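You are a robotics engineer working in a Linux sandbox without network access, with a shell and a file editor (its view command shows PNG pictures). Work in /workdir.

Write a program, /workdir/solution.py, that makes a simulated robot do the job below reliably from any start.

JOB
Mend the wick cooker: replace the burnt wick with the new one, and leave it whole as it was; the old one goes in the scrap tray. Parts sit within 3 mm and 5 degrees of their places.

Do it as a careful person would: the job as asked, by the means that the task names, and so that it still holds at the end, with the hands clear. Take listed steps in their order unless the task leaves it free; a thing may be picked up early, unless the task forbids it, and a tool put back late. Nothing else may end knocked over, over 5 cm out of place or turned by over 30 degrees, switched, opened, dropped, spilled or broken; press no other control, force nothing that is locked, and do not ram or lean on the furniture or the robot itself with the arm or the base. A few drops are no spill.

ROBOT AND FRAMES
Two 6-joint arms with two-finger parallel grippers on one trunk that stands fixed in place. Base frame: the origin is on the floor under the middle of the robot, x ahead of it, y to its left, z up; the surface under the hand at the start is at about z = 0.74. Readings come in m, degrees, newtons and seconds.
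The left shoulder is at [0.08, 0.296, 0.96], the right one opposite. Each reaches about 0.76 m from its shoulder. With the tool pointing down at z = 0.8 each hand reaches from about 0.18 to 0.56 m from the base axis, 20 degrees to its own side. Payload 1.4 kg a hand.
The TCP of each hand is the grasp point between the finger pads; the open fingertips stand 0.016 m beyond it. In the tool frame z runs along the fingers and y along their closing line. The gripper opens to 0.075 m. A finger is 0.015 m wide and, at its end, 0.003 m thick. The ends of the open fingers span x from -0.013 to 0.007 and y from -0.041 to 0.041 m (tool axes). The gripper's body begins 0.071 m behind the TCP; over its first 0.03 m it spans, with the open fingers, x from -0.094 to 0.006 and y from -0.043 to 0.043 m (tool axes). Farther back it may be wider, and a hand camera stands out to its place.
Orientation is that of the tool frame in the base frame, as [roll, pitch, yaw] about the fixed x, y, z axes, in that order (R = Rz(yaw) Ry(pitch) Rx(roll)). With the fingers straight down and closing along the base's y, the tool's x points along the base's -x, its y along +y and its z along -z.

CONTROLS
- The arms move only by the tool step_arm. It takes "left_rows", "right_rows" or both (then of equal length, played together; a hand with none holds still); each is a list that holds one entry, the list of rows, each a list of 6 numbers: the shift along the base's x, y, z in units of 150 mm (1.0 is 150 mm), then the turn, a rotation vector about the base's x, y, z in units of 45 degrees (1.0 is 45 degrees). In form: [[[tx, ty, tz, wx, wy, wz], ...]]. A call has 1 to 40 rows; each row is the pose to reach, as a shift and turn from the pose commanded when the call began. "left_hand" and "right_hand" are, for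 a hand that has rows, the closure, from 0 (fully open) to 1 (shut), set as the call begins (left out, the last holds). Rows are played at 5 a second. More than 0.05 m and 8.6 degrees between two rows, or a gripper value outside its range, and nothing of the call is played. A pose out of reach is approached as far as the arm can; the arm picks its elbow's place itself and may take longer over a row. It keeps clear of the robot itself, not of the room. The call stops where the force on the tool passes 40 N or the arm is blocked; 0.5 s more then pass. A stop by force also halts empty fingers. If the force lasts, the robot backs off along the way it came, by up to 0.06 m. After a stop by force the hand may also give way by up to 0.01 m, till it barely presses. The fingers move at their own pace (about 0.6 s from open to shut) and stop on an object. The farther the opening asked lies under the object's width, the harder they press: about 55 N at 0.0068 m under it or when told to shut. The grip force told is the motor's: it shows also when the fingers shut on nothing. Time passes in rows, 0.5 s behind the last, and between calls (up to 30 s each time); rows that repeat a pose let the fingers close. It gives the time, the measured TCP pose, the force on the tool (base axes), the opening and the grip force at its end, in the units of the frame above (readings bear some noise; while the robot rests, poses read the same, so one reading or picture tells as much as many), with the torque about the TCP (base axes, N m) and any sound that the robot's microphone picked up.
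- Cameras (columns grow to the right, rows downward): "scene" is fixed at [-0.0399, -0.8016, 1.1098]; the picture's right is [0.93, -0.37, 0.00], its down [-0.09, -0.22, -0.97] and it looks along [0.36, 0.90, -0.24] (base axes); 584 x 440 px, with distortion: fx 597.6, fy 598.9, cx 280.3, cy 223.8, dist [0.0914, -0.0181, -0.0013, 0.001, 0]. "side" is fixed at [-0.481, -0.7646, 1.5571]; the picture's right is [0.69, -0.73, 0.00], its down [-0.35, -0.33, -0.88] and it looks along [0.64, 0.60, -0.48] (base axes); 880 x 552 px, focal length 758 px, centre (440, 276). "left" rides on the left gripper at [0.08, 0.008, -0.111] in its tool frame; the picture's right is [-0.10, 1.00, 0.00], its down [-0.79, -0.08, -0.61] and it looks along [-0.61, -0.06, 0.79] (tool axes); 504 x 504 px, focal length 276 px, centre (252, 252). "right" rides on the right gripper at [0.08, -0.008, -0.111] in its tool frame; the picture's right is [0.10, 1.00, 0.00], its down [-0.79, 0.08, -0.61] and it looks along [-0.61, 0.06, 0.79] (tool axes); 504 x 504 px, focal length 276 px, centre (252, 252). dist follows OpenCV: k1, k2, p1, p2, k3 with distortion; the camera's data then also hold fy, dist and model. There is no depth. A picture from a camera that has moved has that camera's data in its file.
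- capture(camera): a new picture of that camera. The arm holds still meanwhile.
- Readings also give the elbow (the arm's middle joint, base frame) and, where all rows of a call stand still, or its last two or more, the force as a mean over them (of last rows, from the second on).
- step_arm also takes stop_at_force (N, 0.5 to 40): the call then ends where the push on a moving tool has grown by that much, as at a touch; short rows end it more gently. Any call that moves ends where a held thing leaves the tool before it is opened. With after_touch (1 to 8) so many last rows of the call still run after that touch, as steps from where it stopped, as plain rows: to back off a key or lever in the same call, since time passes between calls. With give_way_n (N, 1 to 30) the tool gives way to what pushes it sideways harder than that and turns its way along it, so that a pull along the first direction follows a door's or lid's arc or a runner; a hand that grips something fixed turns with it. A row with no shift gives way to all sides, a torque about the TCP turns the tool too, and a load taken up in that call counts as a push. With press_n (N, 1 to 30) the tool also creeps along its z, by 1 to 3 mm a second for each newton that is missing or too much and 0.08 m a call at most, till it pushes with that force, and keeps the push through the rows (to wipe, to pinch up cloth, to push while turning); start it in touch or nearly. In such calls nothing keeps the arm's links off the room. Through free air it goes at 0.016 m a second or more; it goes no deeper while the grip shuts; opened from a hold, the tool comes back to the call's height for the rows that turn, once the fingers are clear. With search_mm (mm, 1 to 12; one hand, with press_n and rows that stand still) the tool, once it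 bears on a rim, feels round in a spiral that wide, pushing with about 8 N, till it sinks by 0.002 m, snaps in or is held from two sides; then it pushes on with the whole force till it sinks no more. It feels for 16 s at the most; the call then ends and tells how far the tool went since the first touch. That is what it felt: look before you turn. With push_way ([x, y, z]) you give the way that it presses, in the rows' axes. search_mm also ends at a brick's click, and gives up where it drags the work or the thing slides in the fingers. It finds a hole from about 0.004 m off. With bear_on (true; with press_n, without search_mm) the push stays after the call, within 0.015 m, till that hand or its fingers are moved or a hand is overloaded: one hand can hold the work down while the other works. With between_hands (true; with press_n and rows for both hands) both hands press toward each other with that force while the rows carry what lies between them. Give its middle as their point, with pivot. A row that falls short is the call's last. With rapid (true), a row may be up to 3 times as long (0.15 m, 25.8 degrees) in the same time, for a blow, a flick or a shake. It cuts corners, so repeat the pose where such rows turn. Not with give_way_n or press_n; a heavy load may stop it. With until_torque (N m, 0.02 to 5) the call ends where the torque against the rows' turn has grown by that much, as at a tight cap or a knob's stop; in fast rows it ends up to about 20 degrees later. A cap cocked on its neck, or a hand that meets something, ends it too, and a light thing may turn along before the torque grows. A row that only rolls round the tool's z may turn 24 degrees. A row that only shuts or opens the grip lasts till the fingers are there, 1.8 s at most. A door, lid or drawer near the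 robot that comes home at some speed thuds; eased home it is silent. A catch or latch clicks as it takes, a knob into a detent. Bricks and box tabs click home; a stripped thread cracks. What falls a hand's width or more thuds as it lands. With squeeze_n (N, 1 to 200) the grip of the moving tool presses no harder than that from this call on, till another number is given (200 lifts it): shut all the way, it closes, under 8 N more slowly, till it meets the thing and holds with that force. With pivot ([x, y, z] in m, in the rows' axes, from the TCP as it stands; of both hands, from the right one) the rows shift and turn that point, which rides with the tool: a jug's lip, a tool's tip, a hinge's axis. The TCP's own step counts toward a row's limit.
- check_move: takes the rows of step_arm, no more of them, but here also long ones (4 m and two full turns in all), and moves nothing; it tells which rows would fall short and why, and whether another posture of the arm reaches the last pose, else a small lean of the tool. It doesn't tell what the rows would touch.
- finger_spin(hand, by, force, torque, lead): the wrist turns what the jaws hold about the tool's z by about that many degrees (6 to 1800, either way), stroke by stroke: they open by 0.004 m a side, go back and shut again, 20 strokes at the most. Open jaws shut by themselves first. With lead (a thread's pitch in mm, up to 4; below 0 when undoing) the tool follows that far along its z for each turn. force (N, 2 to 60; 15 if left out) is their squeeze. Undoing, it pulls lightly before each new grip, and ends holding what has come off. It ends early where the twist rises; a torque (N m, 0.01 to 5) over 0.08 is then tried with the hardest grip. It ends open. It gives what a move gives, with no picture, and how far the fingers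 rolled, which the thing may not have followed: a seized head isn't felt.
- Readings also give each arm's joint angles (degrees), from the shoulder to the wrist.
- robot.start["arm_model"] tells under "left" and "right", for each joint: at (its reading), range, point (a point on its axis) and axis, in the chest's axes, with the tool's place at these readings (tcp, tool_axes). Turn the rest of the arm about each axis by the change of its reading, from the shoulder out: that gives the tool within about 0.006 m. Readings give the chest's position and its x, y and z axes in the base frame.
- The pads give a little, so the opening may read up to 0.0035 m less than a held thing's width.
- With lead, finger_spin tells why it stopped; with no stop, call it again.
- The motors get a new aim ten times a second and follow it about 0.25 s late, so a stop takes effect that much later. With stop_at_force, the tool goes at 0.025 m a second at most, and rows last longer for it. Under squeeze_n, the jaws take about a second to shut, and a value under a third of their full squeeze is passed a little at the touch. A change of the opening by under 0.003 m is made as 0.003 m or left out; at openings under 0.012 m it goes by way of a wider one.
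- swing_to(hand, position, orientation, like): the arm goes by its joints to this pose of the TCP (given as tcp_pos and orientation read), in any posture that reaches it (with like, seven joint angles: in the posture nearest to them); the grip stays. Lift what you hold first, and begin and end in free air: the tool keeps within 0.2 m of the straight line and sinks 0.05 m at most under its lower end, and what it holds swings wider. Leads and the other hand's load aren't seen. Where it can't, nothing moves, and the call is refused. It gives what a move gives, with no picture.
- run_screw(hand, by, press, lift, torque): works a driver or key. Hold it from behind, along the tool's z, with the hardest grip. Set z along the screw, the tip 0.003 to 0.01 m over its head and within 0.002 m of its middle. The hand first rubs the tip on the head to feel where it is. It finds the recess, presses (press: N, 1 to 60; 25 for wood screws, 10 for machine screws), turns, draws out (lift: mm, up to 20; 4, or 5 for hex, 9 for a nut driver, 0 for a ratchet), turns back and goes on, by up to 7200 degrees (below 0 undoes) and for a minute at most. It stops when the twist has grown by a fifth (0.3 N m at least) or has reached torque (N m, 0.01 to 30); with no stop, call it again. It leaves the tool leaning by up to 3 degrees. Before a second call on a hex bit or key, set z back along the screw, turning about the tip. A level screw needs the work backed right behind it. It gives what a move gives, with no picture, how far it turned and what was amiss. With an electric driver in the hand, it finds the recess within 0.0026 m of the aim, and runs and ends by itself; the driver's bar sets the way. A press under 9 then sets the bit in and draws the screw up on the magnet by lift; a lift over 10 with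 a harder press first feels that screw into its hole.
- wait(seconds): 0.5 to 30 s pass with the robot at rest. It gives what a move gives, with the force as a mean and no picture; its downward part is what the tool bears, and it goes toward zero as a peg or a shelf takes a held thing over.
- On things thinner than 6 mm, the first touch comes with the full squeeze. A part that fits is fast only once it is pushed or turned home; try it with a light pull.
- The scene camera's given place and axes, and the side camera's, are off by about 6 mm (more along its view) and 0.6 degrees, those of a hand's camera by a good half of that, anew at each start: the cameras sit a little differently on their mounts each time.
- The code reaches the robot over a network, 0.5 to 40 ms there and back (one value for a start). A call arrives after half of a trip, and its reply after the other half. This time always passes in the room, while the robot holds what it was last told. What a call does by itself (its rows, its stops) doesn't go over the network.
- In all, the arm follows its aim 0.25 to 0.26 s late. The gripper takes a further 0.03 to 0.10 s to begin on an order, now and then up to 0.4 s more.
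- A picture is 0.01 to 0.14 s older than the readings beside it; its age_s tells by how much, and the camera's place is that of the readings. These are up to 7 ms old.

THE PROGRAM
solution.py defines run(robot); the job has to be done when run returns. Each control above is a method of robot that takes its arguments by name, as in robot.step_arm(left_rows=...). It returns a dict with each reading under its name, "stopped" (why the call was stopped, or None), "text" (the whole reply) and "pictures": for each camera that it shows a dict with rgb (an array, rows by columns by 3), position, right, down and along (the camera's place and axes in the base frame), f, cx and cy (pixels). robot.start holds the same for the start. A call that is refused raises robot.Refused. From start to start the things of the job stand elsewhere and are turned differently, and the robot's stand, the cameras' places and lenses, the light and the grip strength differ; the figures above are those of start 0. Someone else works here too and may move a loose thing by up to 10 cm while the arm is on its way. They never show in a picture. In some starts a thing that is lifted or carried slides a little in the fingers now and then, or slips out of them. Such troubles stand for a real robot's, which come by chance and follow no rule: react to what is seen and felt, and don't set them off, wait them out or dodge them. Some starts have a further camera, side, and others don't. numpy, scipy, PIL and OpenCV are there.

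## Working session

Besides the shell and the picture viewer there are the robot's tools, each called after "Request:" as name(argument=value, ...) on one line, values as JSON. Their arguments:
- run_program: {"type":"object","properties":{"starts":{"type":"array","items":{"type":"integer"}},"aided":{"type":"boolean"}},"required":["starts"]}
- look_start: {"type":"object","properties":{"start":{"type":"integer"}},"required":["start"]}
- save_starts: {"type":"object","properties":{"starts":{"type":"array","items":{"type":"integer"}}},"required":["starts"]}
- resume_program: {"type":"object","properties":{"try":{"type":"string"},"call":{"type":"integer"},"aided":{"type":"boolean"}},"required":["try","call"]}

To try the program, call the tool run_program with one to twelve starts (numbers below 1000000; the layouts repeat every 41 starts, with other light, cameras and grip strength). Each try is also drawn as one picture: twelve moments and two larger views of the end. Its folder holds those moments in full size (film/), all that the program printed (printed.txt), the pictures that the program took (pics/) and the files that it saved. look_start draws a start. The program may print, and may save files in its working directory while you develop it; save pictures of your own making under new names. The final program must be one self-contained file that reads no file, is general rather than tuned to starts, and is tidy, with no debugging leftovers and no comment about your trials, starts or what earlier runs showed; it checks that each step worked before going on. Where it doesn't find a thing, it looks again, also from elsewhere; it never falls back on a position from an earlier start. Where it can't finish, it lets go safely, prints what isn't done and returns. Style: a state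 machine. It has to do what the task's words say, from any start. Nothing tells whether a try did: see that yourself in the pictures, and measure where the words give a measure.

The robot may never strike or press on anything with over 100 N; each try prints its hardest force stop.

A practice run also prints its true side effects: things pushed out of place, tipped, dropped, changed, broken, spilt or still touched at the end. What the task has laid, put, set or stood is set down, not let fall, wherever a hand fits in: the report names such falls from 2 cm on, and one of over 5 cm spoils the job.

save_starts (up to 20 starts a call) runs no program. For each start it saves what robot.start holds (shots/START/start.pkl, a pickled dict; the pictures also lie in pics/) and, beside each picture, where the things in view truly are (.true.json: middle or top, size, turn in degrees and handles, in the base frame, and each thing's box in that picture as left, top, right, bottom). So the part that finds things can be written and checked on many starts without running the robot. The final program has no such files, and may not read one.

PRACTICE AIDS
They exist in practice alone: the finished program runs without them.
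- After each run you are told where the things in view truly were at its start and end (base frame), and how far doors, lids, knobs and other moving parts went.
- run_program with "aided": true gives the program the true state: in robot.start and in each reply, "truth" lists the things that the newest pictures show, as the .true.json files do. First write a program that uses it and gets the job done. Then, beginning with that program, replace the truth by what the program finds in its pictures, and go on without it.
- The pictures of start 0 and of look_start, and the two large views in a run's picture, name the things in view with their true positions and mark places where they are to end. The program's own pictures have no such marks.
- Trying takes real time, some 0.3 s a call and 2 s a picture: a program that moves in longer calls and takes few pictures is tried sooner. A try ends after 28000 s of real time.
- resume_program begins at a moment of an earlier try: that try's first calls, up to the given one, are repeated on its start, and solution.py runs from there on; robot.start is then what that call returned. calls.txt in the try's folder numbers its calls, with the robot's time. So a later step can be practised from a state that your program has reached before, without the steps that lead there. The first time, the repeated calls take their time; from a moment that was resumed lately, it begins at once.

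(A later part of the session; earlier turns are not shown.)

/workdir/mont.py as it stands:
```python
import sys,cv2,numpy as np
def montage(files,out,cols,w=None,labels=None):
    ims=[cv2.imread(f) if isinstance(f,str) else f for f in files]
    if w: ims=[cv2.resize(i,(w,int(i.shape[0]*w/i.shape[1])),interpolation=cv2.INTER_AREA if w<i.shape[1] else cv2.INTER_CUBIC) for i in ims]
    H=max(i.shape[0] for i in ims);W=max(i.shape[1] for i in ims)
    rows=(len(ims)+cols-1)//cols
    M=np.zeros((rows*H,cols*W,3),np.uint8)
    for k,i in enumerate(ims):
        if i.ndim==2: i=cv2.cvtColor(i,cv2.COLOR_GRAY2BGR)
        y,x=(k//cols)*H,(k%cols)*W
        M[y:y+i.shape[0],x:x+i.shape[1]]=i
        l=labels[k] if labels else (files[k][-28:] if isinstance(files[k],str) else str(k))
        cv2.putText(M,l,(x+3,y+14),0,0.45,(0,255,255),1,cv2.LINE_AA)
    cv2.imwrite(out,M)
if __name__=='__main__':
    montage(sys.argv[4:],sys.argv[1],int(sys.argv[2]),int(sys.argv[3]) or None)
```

View /workdir/v/a.png

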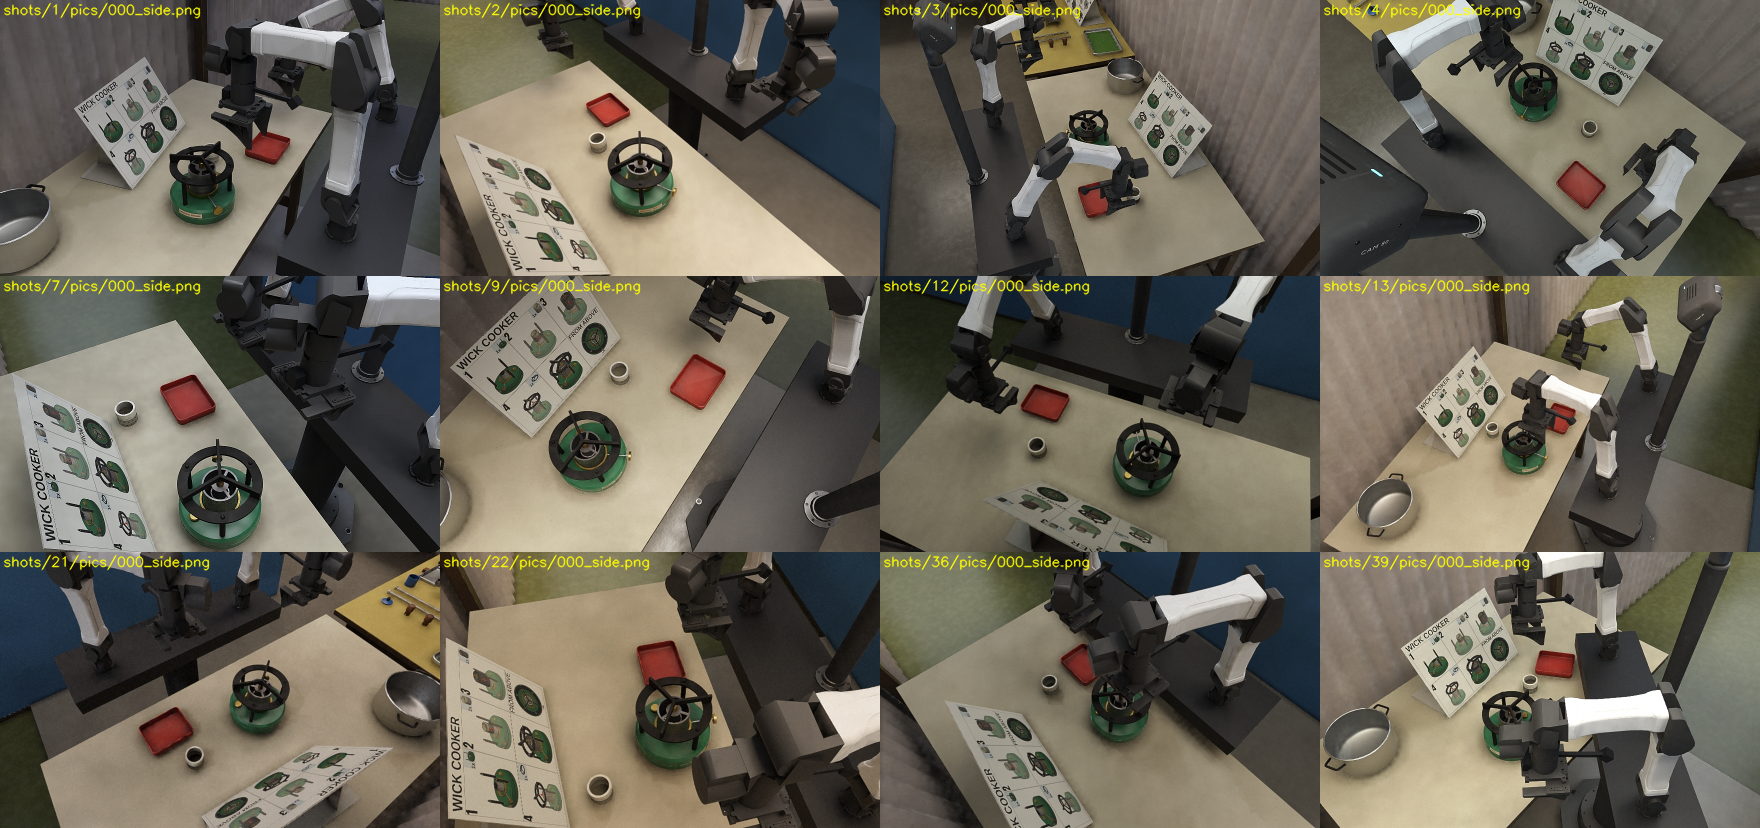

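View /workdir/v/b.png

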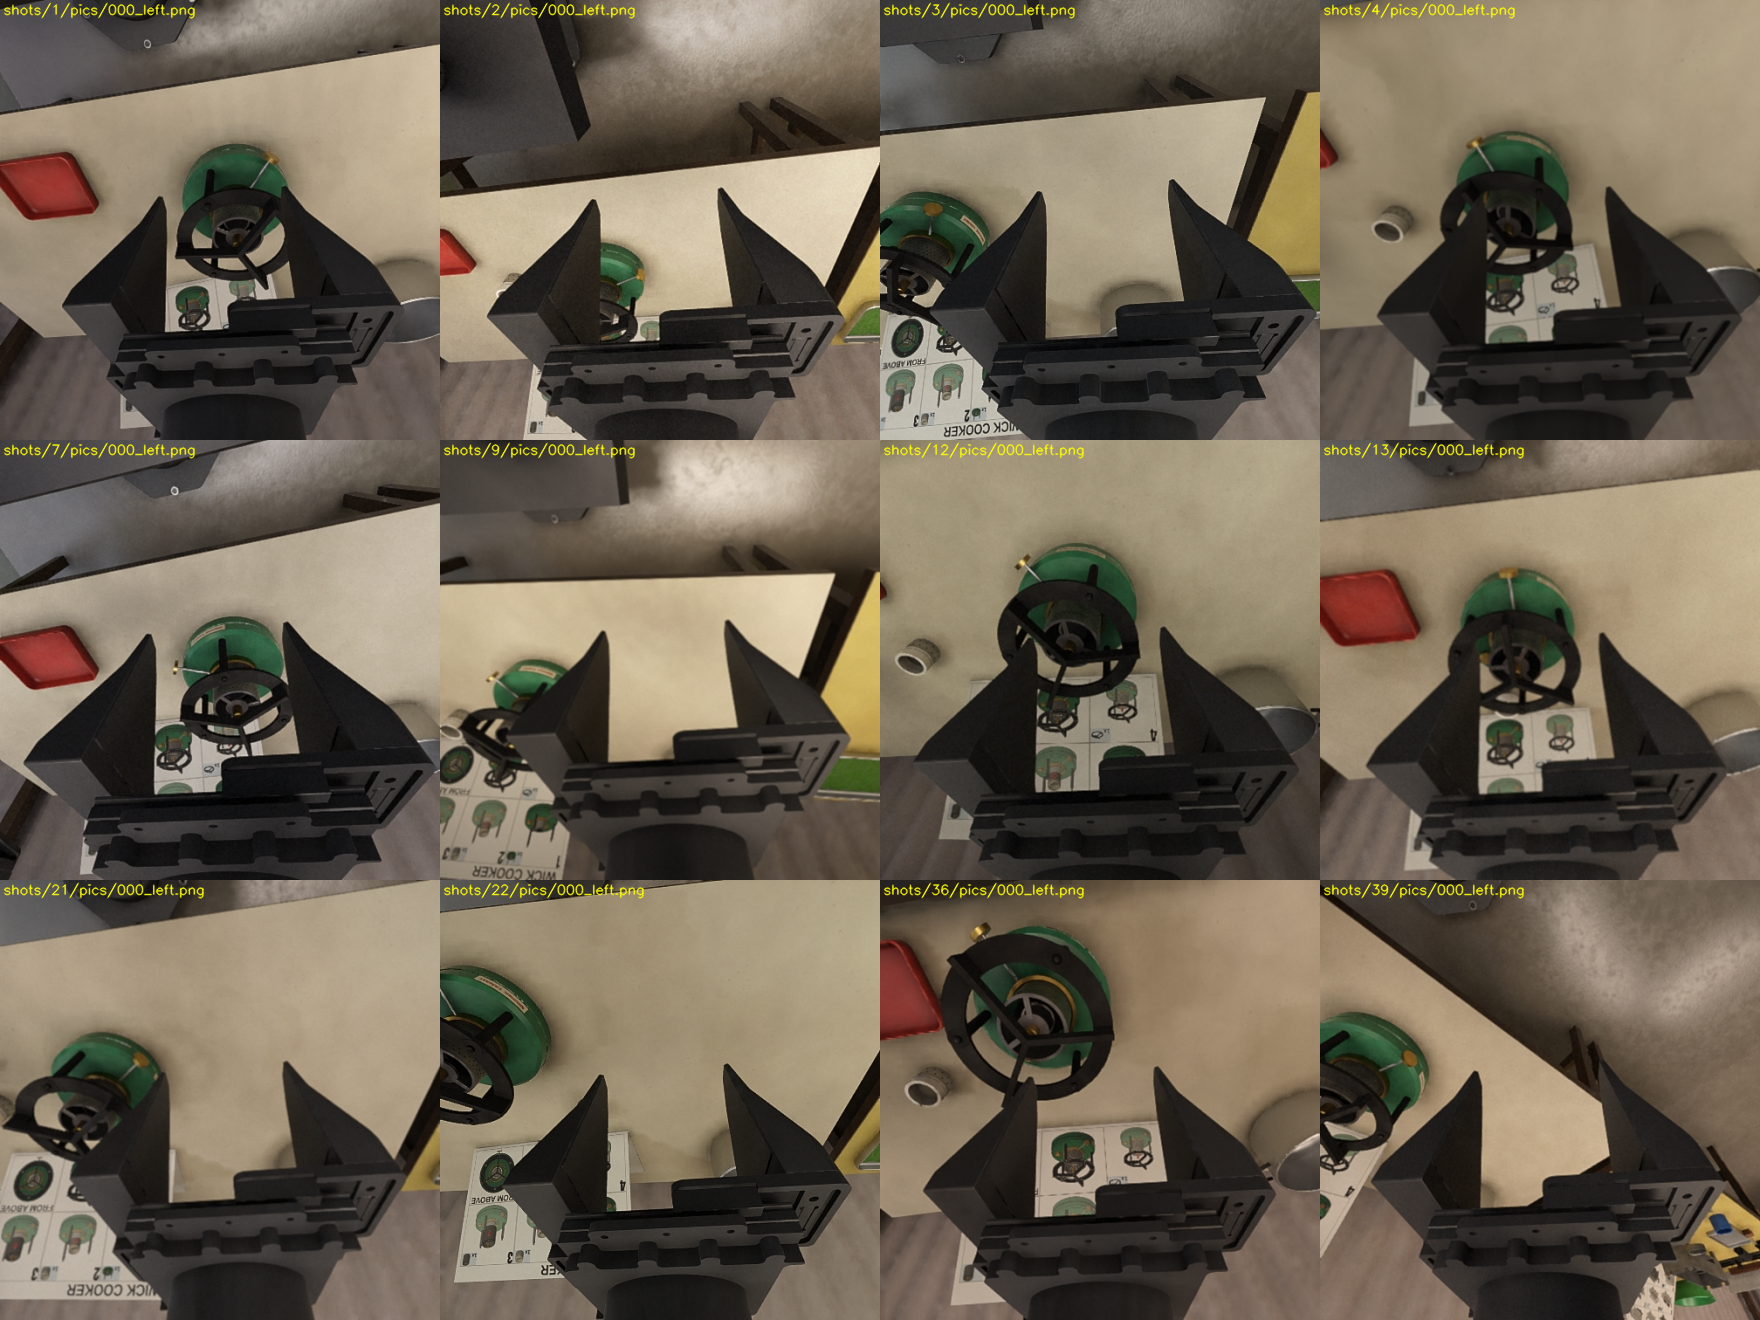

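View /workdir/v/c.png

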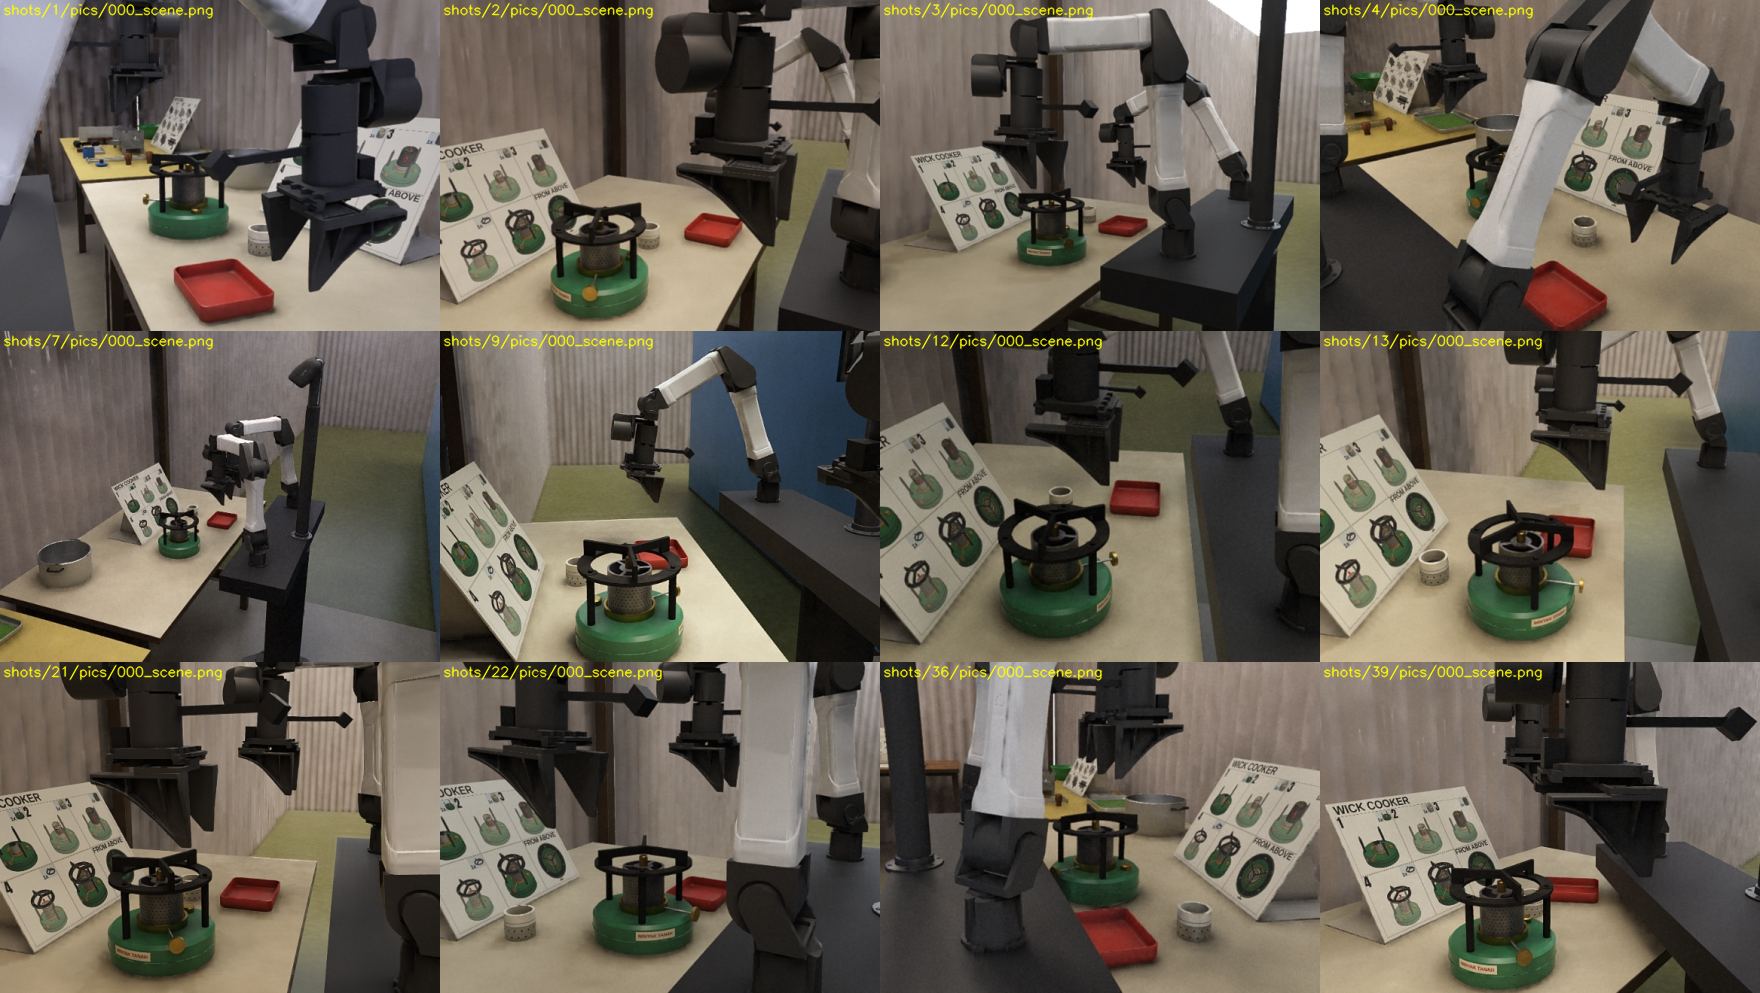

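```bash
cd /workdir; python3 - <<'E'
import cv2,numpy as np
from mont import montage
def crop(f,x0,y0,x1,y1,s):
    i=cv2.imread(f)[y0:y1,x0:x1]
    i=(255*(i/255.)**0.65).astype(np.uint8)
    return cv2.resize(i,None,fx=s,fy=s,interpolation=cv2.INTER_CUBIC)
montage([crop('shots/9/pics/000_side.png',0,0,400,330,2.2),crop('shots/7/pics/000_side.png',330,310,560,552,3.3),crop('shots/13/pics/000_scene.png',170,200,400,430,3.5),crop('shots/36/pics/000_left.png',50,30,300,280,3.3)],'v/a.png',2)
E
```

```text
(no output)
```

View /workdir/v/a.png

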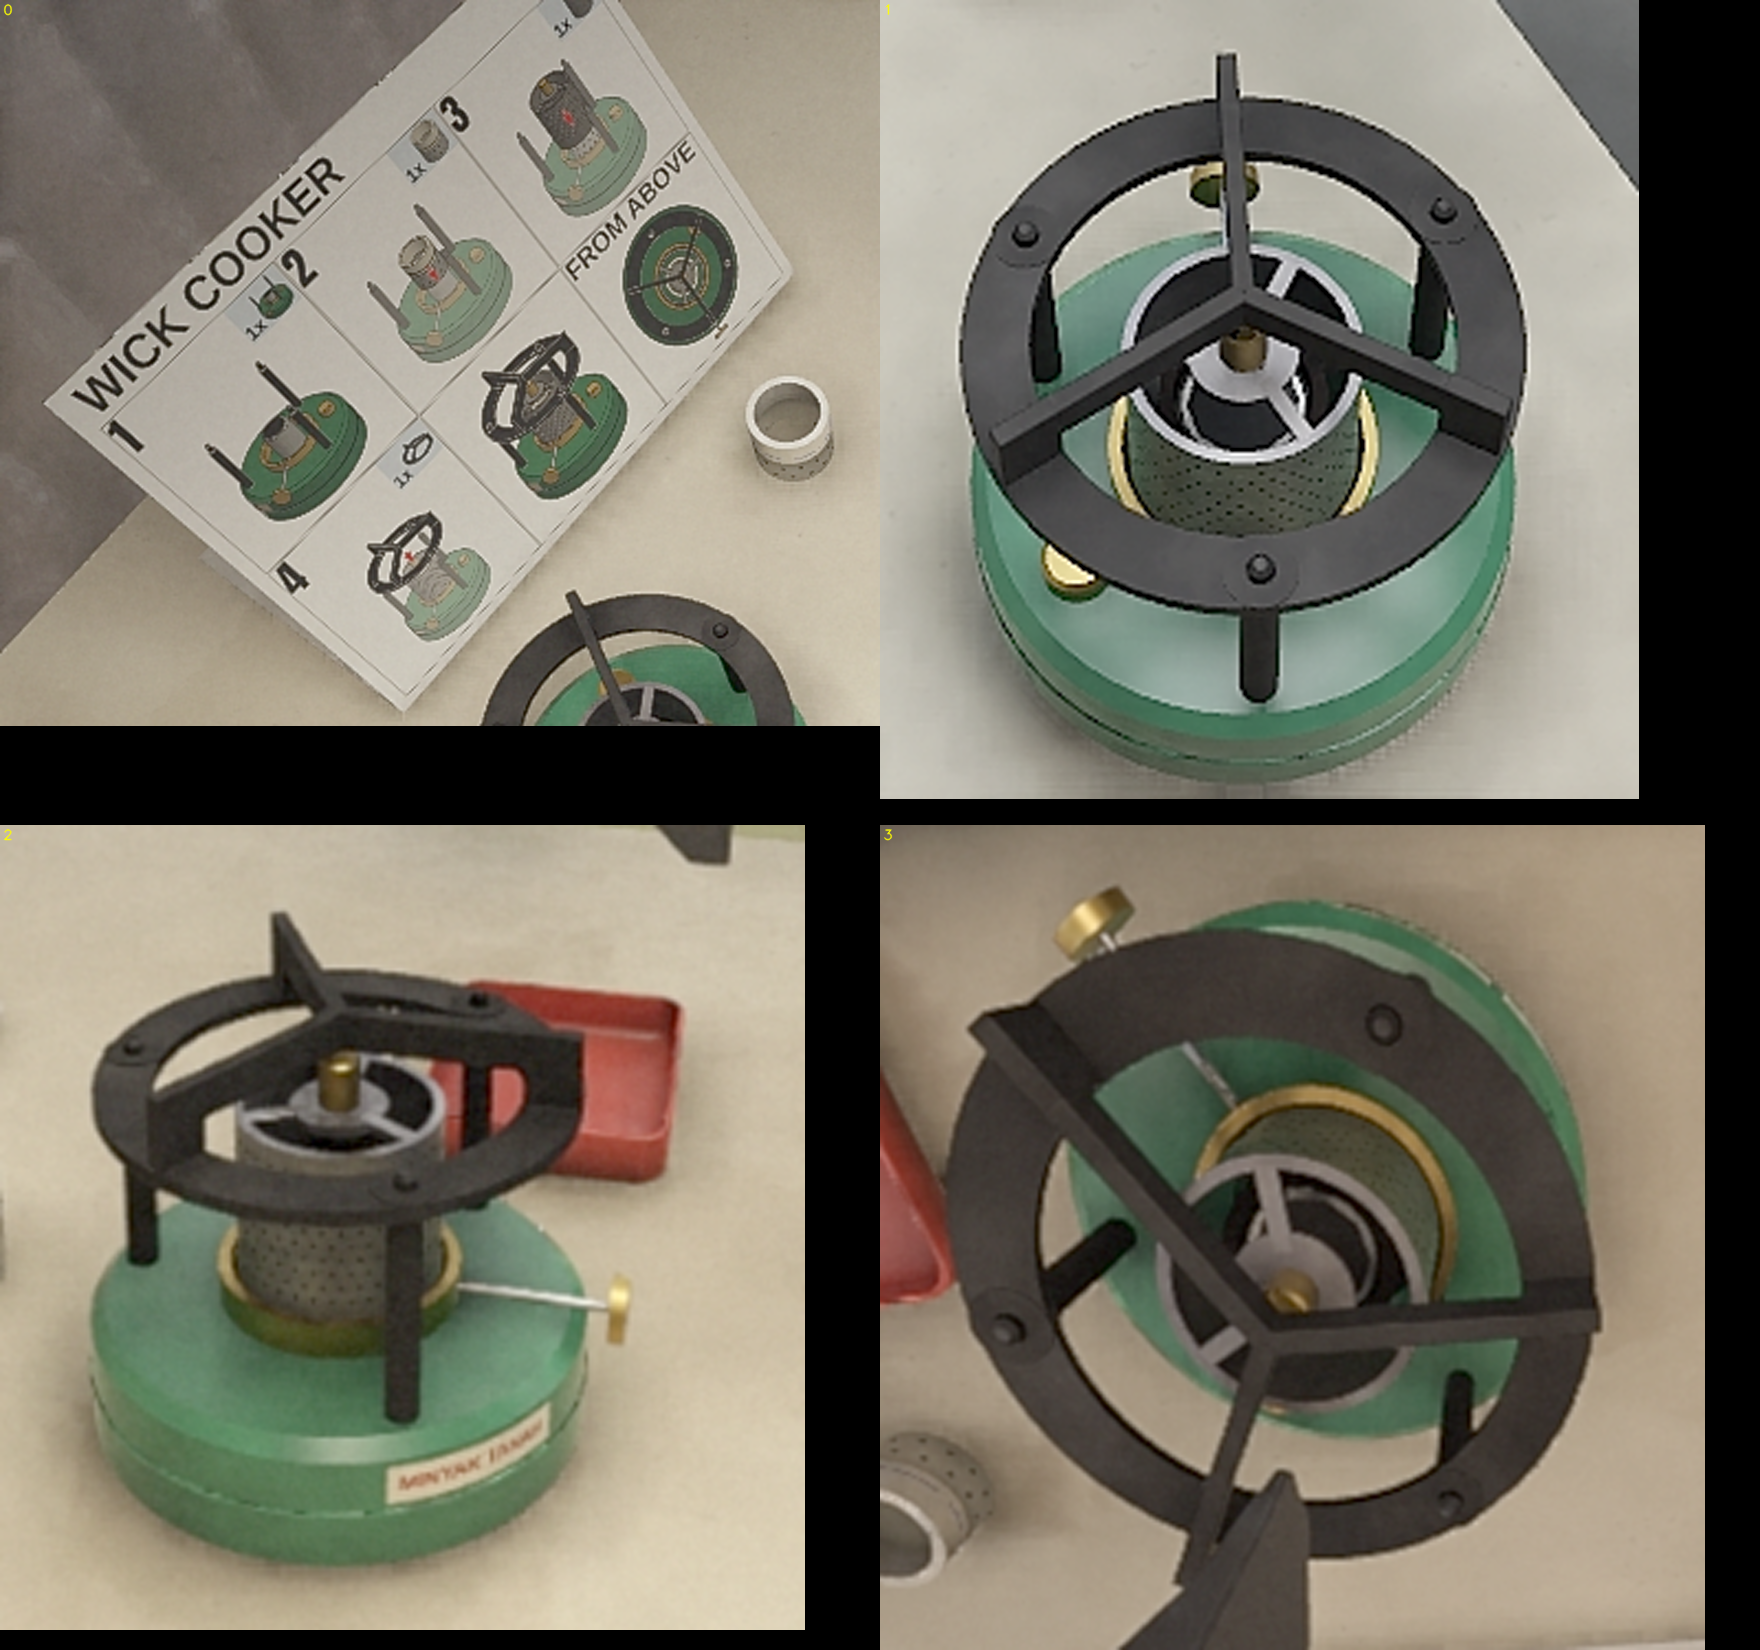

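```bash
cd /workdir; cat > kin.py <<'E'
import numpy as np, pickle
from scipy.spatial.transform import Rotation as Rot
def rot(v): return Rot.from_rotvec(v).as_matrix()
def log(R): return Rot.from_matrix(R).as_rotvec()
J=[0,1,3,4,5,6]
class Chain:
    def __init__(s,start,side):
        m=start['arm_model'][side]
        c=np.array(start['chest position']);A=np.array(start['chest axes']).T
        s.at=np.radians(np.array(m['at'])[J]); s.lim=np.radians(np.array(m['range'])[J])
        s.pt=np.array(m['point'])[J]@A.T+c; ax=np.array(m['axis'])[J]@A.T; s.ax=ax/np.linalg.norm(ax,axis=1)[:,None]
        s.p0=A@np.array(m['tcp'])+c; U,_,V=np.linalg.svd(A@np.array(m['tool_axes']).T); s.R0=U@V
    def fk(s,q):
        R=np.eye(3);t=np.zeros(3);ax=[];pt=[]
        for i in range(6):
            ax.append(R@s.ax[i]);pt.append(R@s.pt[i]+t)
            Ri=rot(s.ax[i]*(q[i]-s.at[i])); t=t+R@(s.pt[i]-Ri@s.pt[i]); R=R@Ri
        p=R@s.p0+t; ax=np.array(ax);pt=np.array(pt)
        return p,R@s.R0,np.vstack([np.cross(ax,p-pt).T,ax.T]),pt
    def ik(s,p,R,q=None,it=60):
        q=s.at.copy() if q is None else q.copy()
        W=np.array([1,1,1,.2,.2,.2])
        for _ in range(it):
            pp,RR,Jm,_=s.fk(q); e=np.r_[p-pp,log(R@RR.T)]*W
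            if np.abs(e).max()<1e-5:break
            Jw=Jm*W[:,None]
            d=np.linalg.solve(Jw.T@Jw+1e-4*np.eye(6),Jw.T@e); d*=min(1,.4/np.abs(d).max())
            q=np.clip(q+d,s.lim[:,0],s.lim[:,1])
        return q,np.linalg.norm(e)
def tool(heading,tilt):
    D=np.diag([-1.,1,-1])
    return rot([0,0,np.radians(heading)])@rot([0,-np.radians(tilt),0])@D
E
python3 - <<'E'
from kin import *
d=pickle.load(open('shots/0/start.pkl','rb'))
c=Chain(d,'left')
print(tool(0,30))
for z in (0.77,0.83,0.9,0.96,1.0,1.04):
  for tilt in (0,15,25,35,45):
    ok=[]
    for r in np.arange(0.1,0.8,0.01):
        q,e=c.ik(np.array([0.06+r,0.3,z]),tool(0,tilt))
        m=np.degrees(np.minimum(q-c.lim[:,0],c.lim[:,1]-q))
        if e<1e-3 and m.min()>4 and np.degrees(q[2])>30: ok.append(r)
    print(z,tilt,np.round([min(ok),max(ok)],2) if ok else None)
print(np.degrees(c.ik(np.array([0.06+.45,0.3,.9]),tool(0,0))[0]))
E
```

```text
[[-0.8660254  0.         0.5      ]
 [ 0.         1.         0.       ]
 [-0.5        0.        -0.8660254]]
0.77 0 [0.1  0.48]
0.77 15 [0.13 0.54]
0.77 25 [0.18 0.59]
0.77 35 [0.22 0.63]
0.77 45 [0.27 0.66]
0.83 0 [0.1  0.47]
0.83 15 [0.1  0.53]
0.83 25 [0.1  0.58]
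0.83 35 [0.17 0.62]
0.83 45 [0.24 0.66]
0.9 0 [0.1  0.44]
0.9 15 [0.1  0.51]
0.9 25 [0.1  0.56]
0.9 35 [0.1 0.6]
0.9 45 [0.13 0.64]
0.96 0 [0.1  0.39]
0.96 15 [0.1  0.48]
0.96 25 [0.1  0.53]
0.96 35 [0.1  0.58]
0.96 45 [0.1  0.62]
1.0 0 [0.14 0.32]
1.0 15 [0.1  0.45]
1.0 25 [0.1  0.51]
1.0 35 [0.1  0.56]
1.0 45 [0.1 0.6]
1.04 0 None
1.04 15 [0.14 0.4 ]
1.04 25 [0.11 0.48]
1.04 35 [0.1  0.53]
1.04 45 [0.1  0.58]
[-1.19946152e-02  5.86759155e+01  3.53186742e+01  8.60080556e+01
  9.00009872e+01 -1.01375781e-02]
```

```bash
cd /workdir; cat > ex_base.py <<'E'
import numpy as np, pickle, time, os
from scipy.spatial.transform import Rotation as Rot
def rot(v): return Rot.from_rotvec(v).as_matrix()
def log(R): return Rot.from_matrix(R).as_rotvec()
def tool(heading,tilt):
    return rot([0,0,np.radians(heading)])@rot([0,-np.radians(tilt),0])@np.diag([-1.,1,-1])
class X:
    def __init__(s,robot):
        s.r=robot; s.last=dict(robot.start); s.rec=[]; s.truth={}
        s.note('start',robot.start)
    def note(s,tag,rep,**k):
        d={a:b for a,b in rep.items() if a not in('pictures','text')}
        d['pictures']={c:dict(p) for c,p in (rep.get('pictures') or {}).items()} if tag.startswith(('cap','start')) else {}
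        d['tag']=tag; d.update(k); s.rec.append(d)
        s.last.update({a:b for a,b in rep.items() if a!='pictures'})
        t=rep.get('truth')
        if t:
            for th in (t['things'] if isinstance(t,dict) and 'things' in t else t): s.truth[th['name']]=th
    def pose(s,h):
        return np.array(s.last[h+'_tcp_pos']),Rot.from_euler('xyz',s.last[h+'_orientation'],degrees=True).as_matrix()
    def rel(s,h,d,w=(0,0,0),step=0.03,hold=1,**k):
        d=np.array(d,float);w=np.array(w,float)
        n=int(max(1,np.ceil(np.linalg.norm(d)/step),np.ceil(np.linalg.norm(w)/np.radians(7))))
        rows=[list(np.r_[d/0.15,w/np.radians(45)]*min(1,(i+1)/n)) for i in range(n+hold)]
        rows=[[float(x) for x in r] for r in rows]
        rep=s.r.step_arm(**{h+'_rows':[rows]},**k)
        s.note('move',rep,d=d,w=w,hand=h)
        if rep['stopped']: print('STOP',rep['stopped'])
        return rep
    def go(s,h,p,R,it=1,**k):
        for i in range(it):
            p0,R0=s.pose(h); rep=s.rel(h,np.array(p)-p0,log(R@R0.T),**k)
            p1,R1=s.pose(h)
            print(h,'go',np.round(p,3),'err mm',np.round((p1-p)*1e3,1),'deg',np.round(np.degrees(log(R1@R.T)),1),'F',s.last[h+'_wrist_force'],'t',s.last['time_s'])
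        return rep
    def grip(s,h,c,**k):
        rep=s.rel(h,[0,0,0],hold=4,**{h+'_hand':c},**k); print('grip',c,s.last[h+'_opening'],s.last[h+'_grasp_force'],s.last[h+'_wrist_force']); return rep
    def cap(s,c,tag=''):
        rep=s.r.capture(camera=c); s.note('cap'+tag,rep,state={a:b for a,b in s.last.items() if a not in('pictures','text','arm_model')}); return rep
    def save(s):
        pickle.dump(s.rec,open('rec.pkl','wb'))
E
cat ex_base.py > solution.py; cat >> solution.py <<'E'
def run(robot):
    x=X(robot)
    print(os.getcwd(), os.listdir('.'), os.path.exists('/workdir/kin.py'), os.cpu_count())
    print(robot.start.get('truth'))
    c=np.array(x.truth['burner chimney']['centre'])
    hd=np.degrees(np.arctan2(c[1]-.3,c[0]-.06))
    t=time.time()
    r=x.go('left',[c[0]-.05,c[1],1.02],tool(hd,15))
    print(time.time()-t, r.keys(), r['pictures'].keys() if r.get('pictures') else None); print(r['text'])
    t=time.time(); r=x.cap('left'); print(time.time()-t, r.keys(), r['text'])
    for dh,tl,z,dx in ((0,25,.98,0),(0,25,.95,0),(0,0,.97,0.0),(0,-10,.97,0.02),(40,25,.96,0),(-40,25,.96,0),(0,45,.95,-0.02)):
        x.go('left',[c[0]+dx,c[1],z],tool(hd+dh,tl),it=2); x.cap('left')
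    x.go('left',[c[0],c[1],1.0],tool(hd,25))
    for d in (0.0005,0.001,0.002,0.004):
        for ax in range(3):
            for sg in (1,1,1,-1,-1,-1):
                p0,R0=x.pose('left'); v=np.zeros(3); v[ax]=d*sg
                x.rel('left',v); p1,R1=x.pose('left'); print(v*1e3,np.round((p1-p0)*1e3,1),np.round(np.degrees(log(R1@R0.T)),1),x.last['left_wrist_force'])
    w=np.array(x.truth['new wick']['centre'])
    x.go('left',[.3,.35,1.0],tool(0,15))
    hd=np.degrees(np.arctan2(w[1]+.3,w[0]-.06))
    x.go('right',[.35,-.25,.95],tool(hd,15))
    for tl,z,dx in ((25,.9,0),(25,.83,0),(0,.83,0)):
        x.go('right',[w[0]+dx,w[1],z],tool(hd,tl),it=2); x.cap('right')
    print(robot.check_move(right_rows=[[[3,0,0,0,0,0]]]))
    x.save()
E
```

```text
(no output)
```

Request:
run_program(starts=[0], aided=true)

```text
start 0: the program ran to its end; ended at 102 s after 108 calls; force stops 0; side effects: stove support is still touched; picture: runs/004_start0/film.png
truly, at the start (base frame, m): wick cooker middle [0.351, 0.197, 0.816], turned -120.0 degrees; new wick middle [0.327, 0.008, 0.765], turned -27.0 degrees; burner chimney middle [0.358, 0.193, 0.844], turned -120.0 degrees; pan support middle [0.358, 0.192, 0.897], turned -120.0 degrees; burnt wick middle [0.358, 0.193, 0.82], turned -120.0 degrees; scrap tray middle [0.25, -0.13, 0.754], turned -90.0 degrees; cooker leaflet middle [0.627, 0.169, 0.873], turned -94.0 degrees
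truly, at the end (base frame, m): wick cooker middle [0.351, 0.197, 0.816], turned -120.0 degrees; new wick middle [0.327, 0.008, 0.765], turned -27.0 degrees; burner chimney middle [0.358, 0.193, 0.844], turned -120.0 degrees; pan support middle [0.359, 0.192, 0.901], turned -120.0 degrees; burnt wick middle [0.358, 0.193, 0.82], turned -120.0 degrees; scrap tray middle [0.25, -0.13, 0.754], turned -90.0 degrees; cooker leaflet middle [0.627, 0.169, 0.873], turned -94.0 degrees
. 4.] [-0.9  0.1 -0.1] [-0.   0.2 -0. ] [-1.6, 1.7, -3.3]
[0. 0. 4.] [ 1.5 -0.4  6.8] [-0.1 -0.4 -0. ] [-1.5, 0.8, -3.3]
[ 0.  0. -4.] [-0.3 -0.1 -0.1] [0. 0. 0.] [0.7, 0.4, 0.3]
[ 0.  0. -4.] [ 0.   0.  -0.1] [0. 0. 0.] [1.2, 0.2, 1.8]
[ 0.  0. -4.] [-2.2  0.6 -3.2] [0.2 0.6 0. ] [2.3, -0.9, 2.8]
left go [0.3  0.35 1.  ] err mm [ 6.3  1.8 -1.1] deg [ 0.7 -1.3  1.1] F [1.6, 0.4, 0.6] t 91.0
right go [ 0.35 -0.25  0.95] err mm [ 6.7 -3.9  0.9] deg [-0.7 -0.3 -1.8] F [4.5, -0.4, 0.9] t 93.4
right go [0.327 0.008 0.9  ] err mm [-15.3  -7.   -1.5] deg [-0.3  1.5  2.9] F [-2.6, -3.3, -0.6] t 95.9
right go [0.327 0.008 0.9  ] err mm [-1.3  2.2  1.4] deg [ 0.2 -0.1  0.3] F [-3.5, -4.2, -0.5] t 96.8
right go [0.327 0.008 0.83 ] err mm [ 8.9 12.8  9.1] deg [ 1.2 -1.2 -0.1] F [1.1, 0.9, 1.3] t 98.2
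right go [0.327 0.008 0.83 ] err mm [-0.3  1.8 -3.8] deg [-0.3  0.1 -0.1] F [0.0, 2.3, 1.6] t 99.2
right go [0.327 0.008 0.83 ] err mm [-0.3  0.5  5.8] deg [ 1.7 -1.5  0.5] F [-6.0, -5.8, 2.3] t 100.7
right go [0.327 0.008 0.83 ] err mm [-3.7 -2.8  5.7] deg [-0.4  0.7  0.4] F [-6.0, -6.7, 4.8] t 101.7
{'stopped': None, 'text': 'right hand would fall short: row 1 (row 1: joint 4 at its end (1 is at the shoulder); short by 0.35 m and 0.0 degrees; no clear posture reaches the last pose from here)', 'right hand would fall short': 'row 1 (row 1: joint 4 at its end (1 is at the shoulder); short by 0.35 m and 0.0 degrees; no clear posture reaches the last pose from here)', 'truth': [{'name': 'wick cooker', 'centre': [0.351, 0.197, 0.816], 'size': [0.19, 0.205, 0.152], 'yaw': -120.0, 'tilt': 0, 'foot_top_z': [0.74, 0.892]}, {'name': 'new wick', 'centre': [0.327, 0.008, 0.765], 'size': [0.056, 0.056, 0.05], 'yaw': -27.0, 'tilt': 0, 'foot_top_z': [0.74, 0.79]}, {'name': 'burner chimney', 'centre': [0.358, 0.193, 0.844], 'size': [0.078, 0.078, 0.099], 'yaw': -120.0, 'tilt': 0, 'foot_top_z': [0.795, 0.894]}, {'name': 'pan support', 'centre': [0.359, 0.192, 0.901], 'size': [0.18, 0.18, 0.034], 'yaw': -120.0, 'tilt': 5, 'foot_top_z': [0.874, 0.928]}, {'name': 'burnt wick', 'centre': [0.358, 0.193, 0.82], 'size': [0.056, 0.056, 0.05], 'yaw': -120.0, 'tilt': 0, 'foot_top_z': [0.795, 0.845]}, {'name': 'scrap tray', 'centre': [0.25, -0.13, 0.754], 'size': [0.15, 0.12, 0.028], 'yaw': -90.0, 'tilt': 0, 'foot_top_z': [0.74, 0.768]}, {'name': 'cooker leaflet', 'centre': [0.627, 0.169, 0.873], 'size': [0.42, 0.193, 0.265], 'yaw': -94.0, 'tilt': 0, 'foot_top_z': [0.74, 1.005]}], 'pictures': {}}
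```

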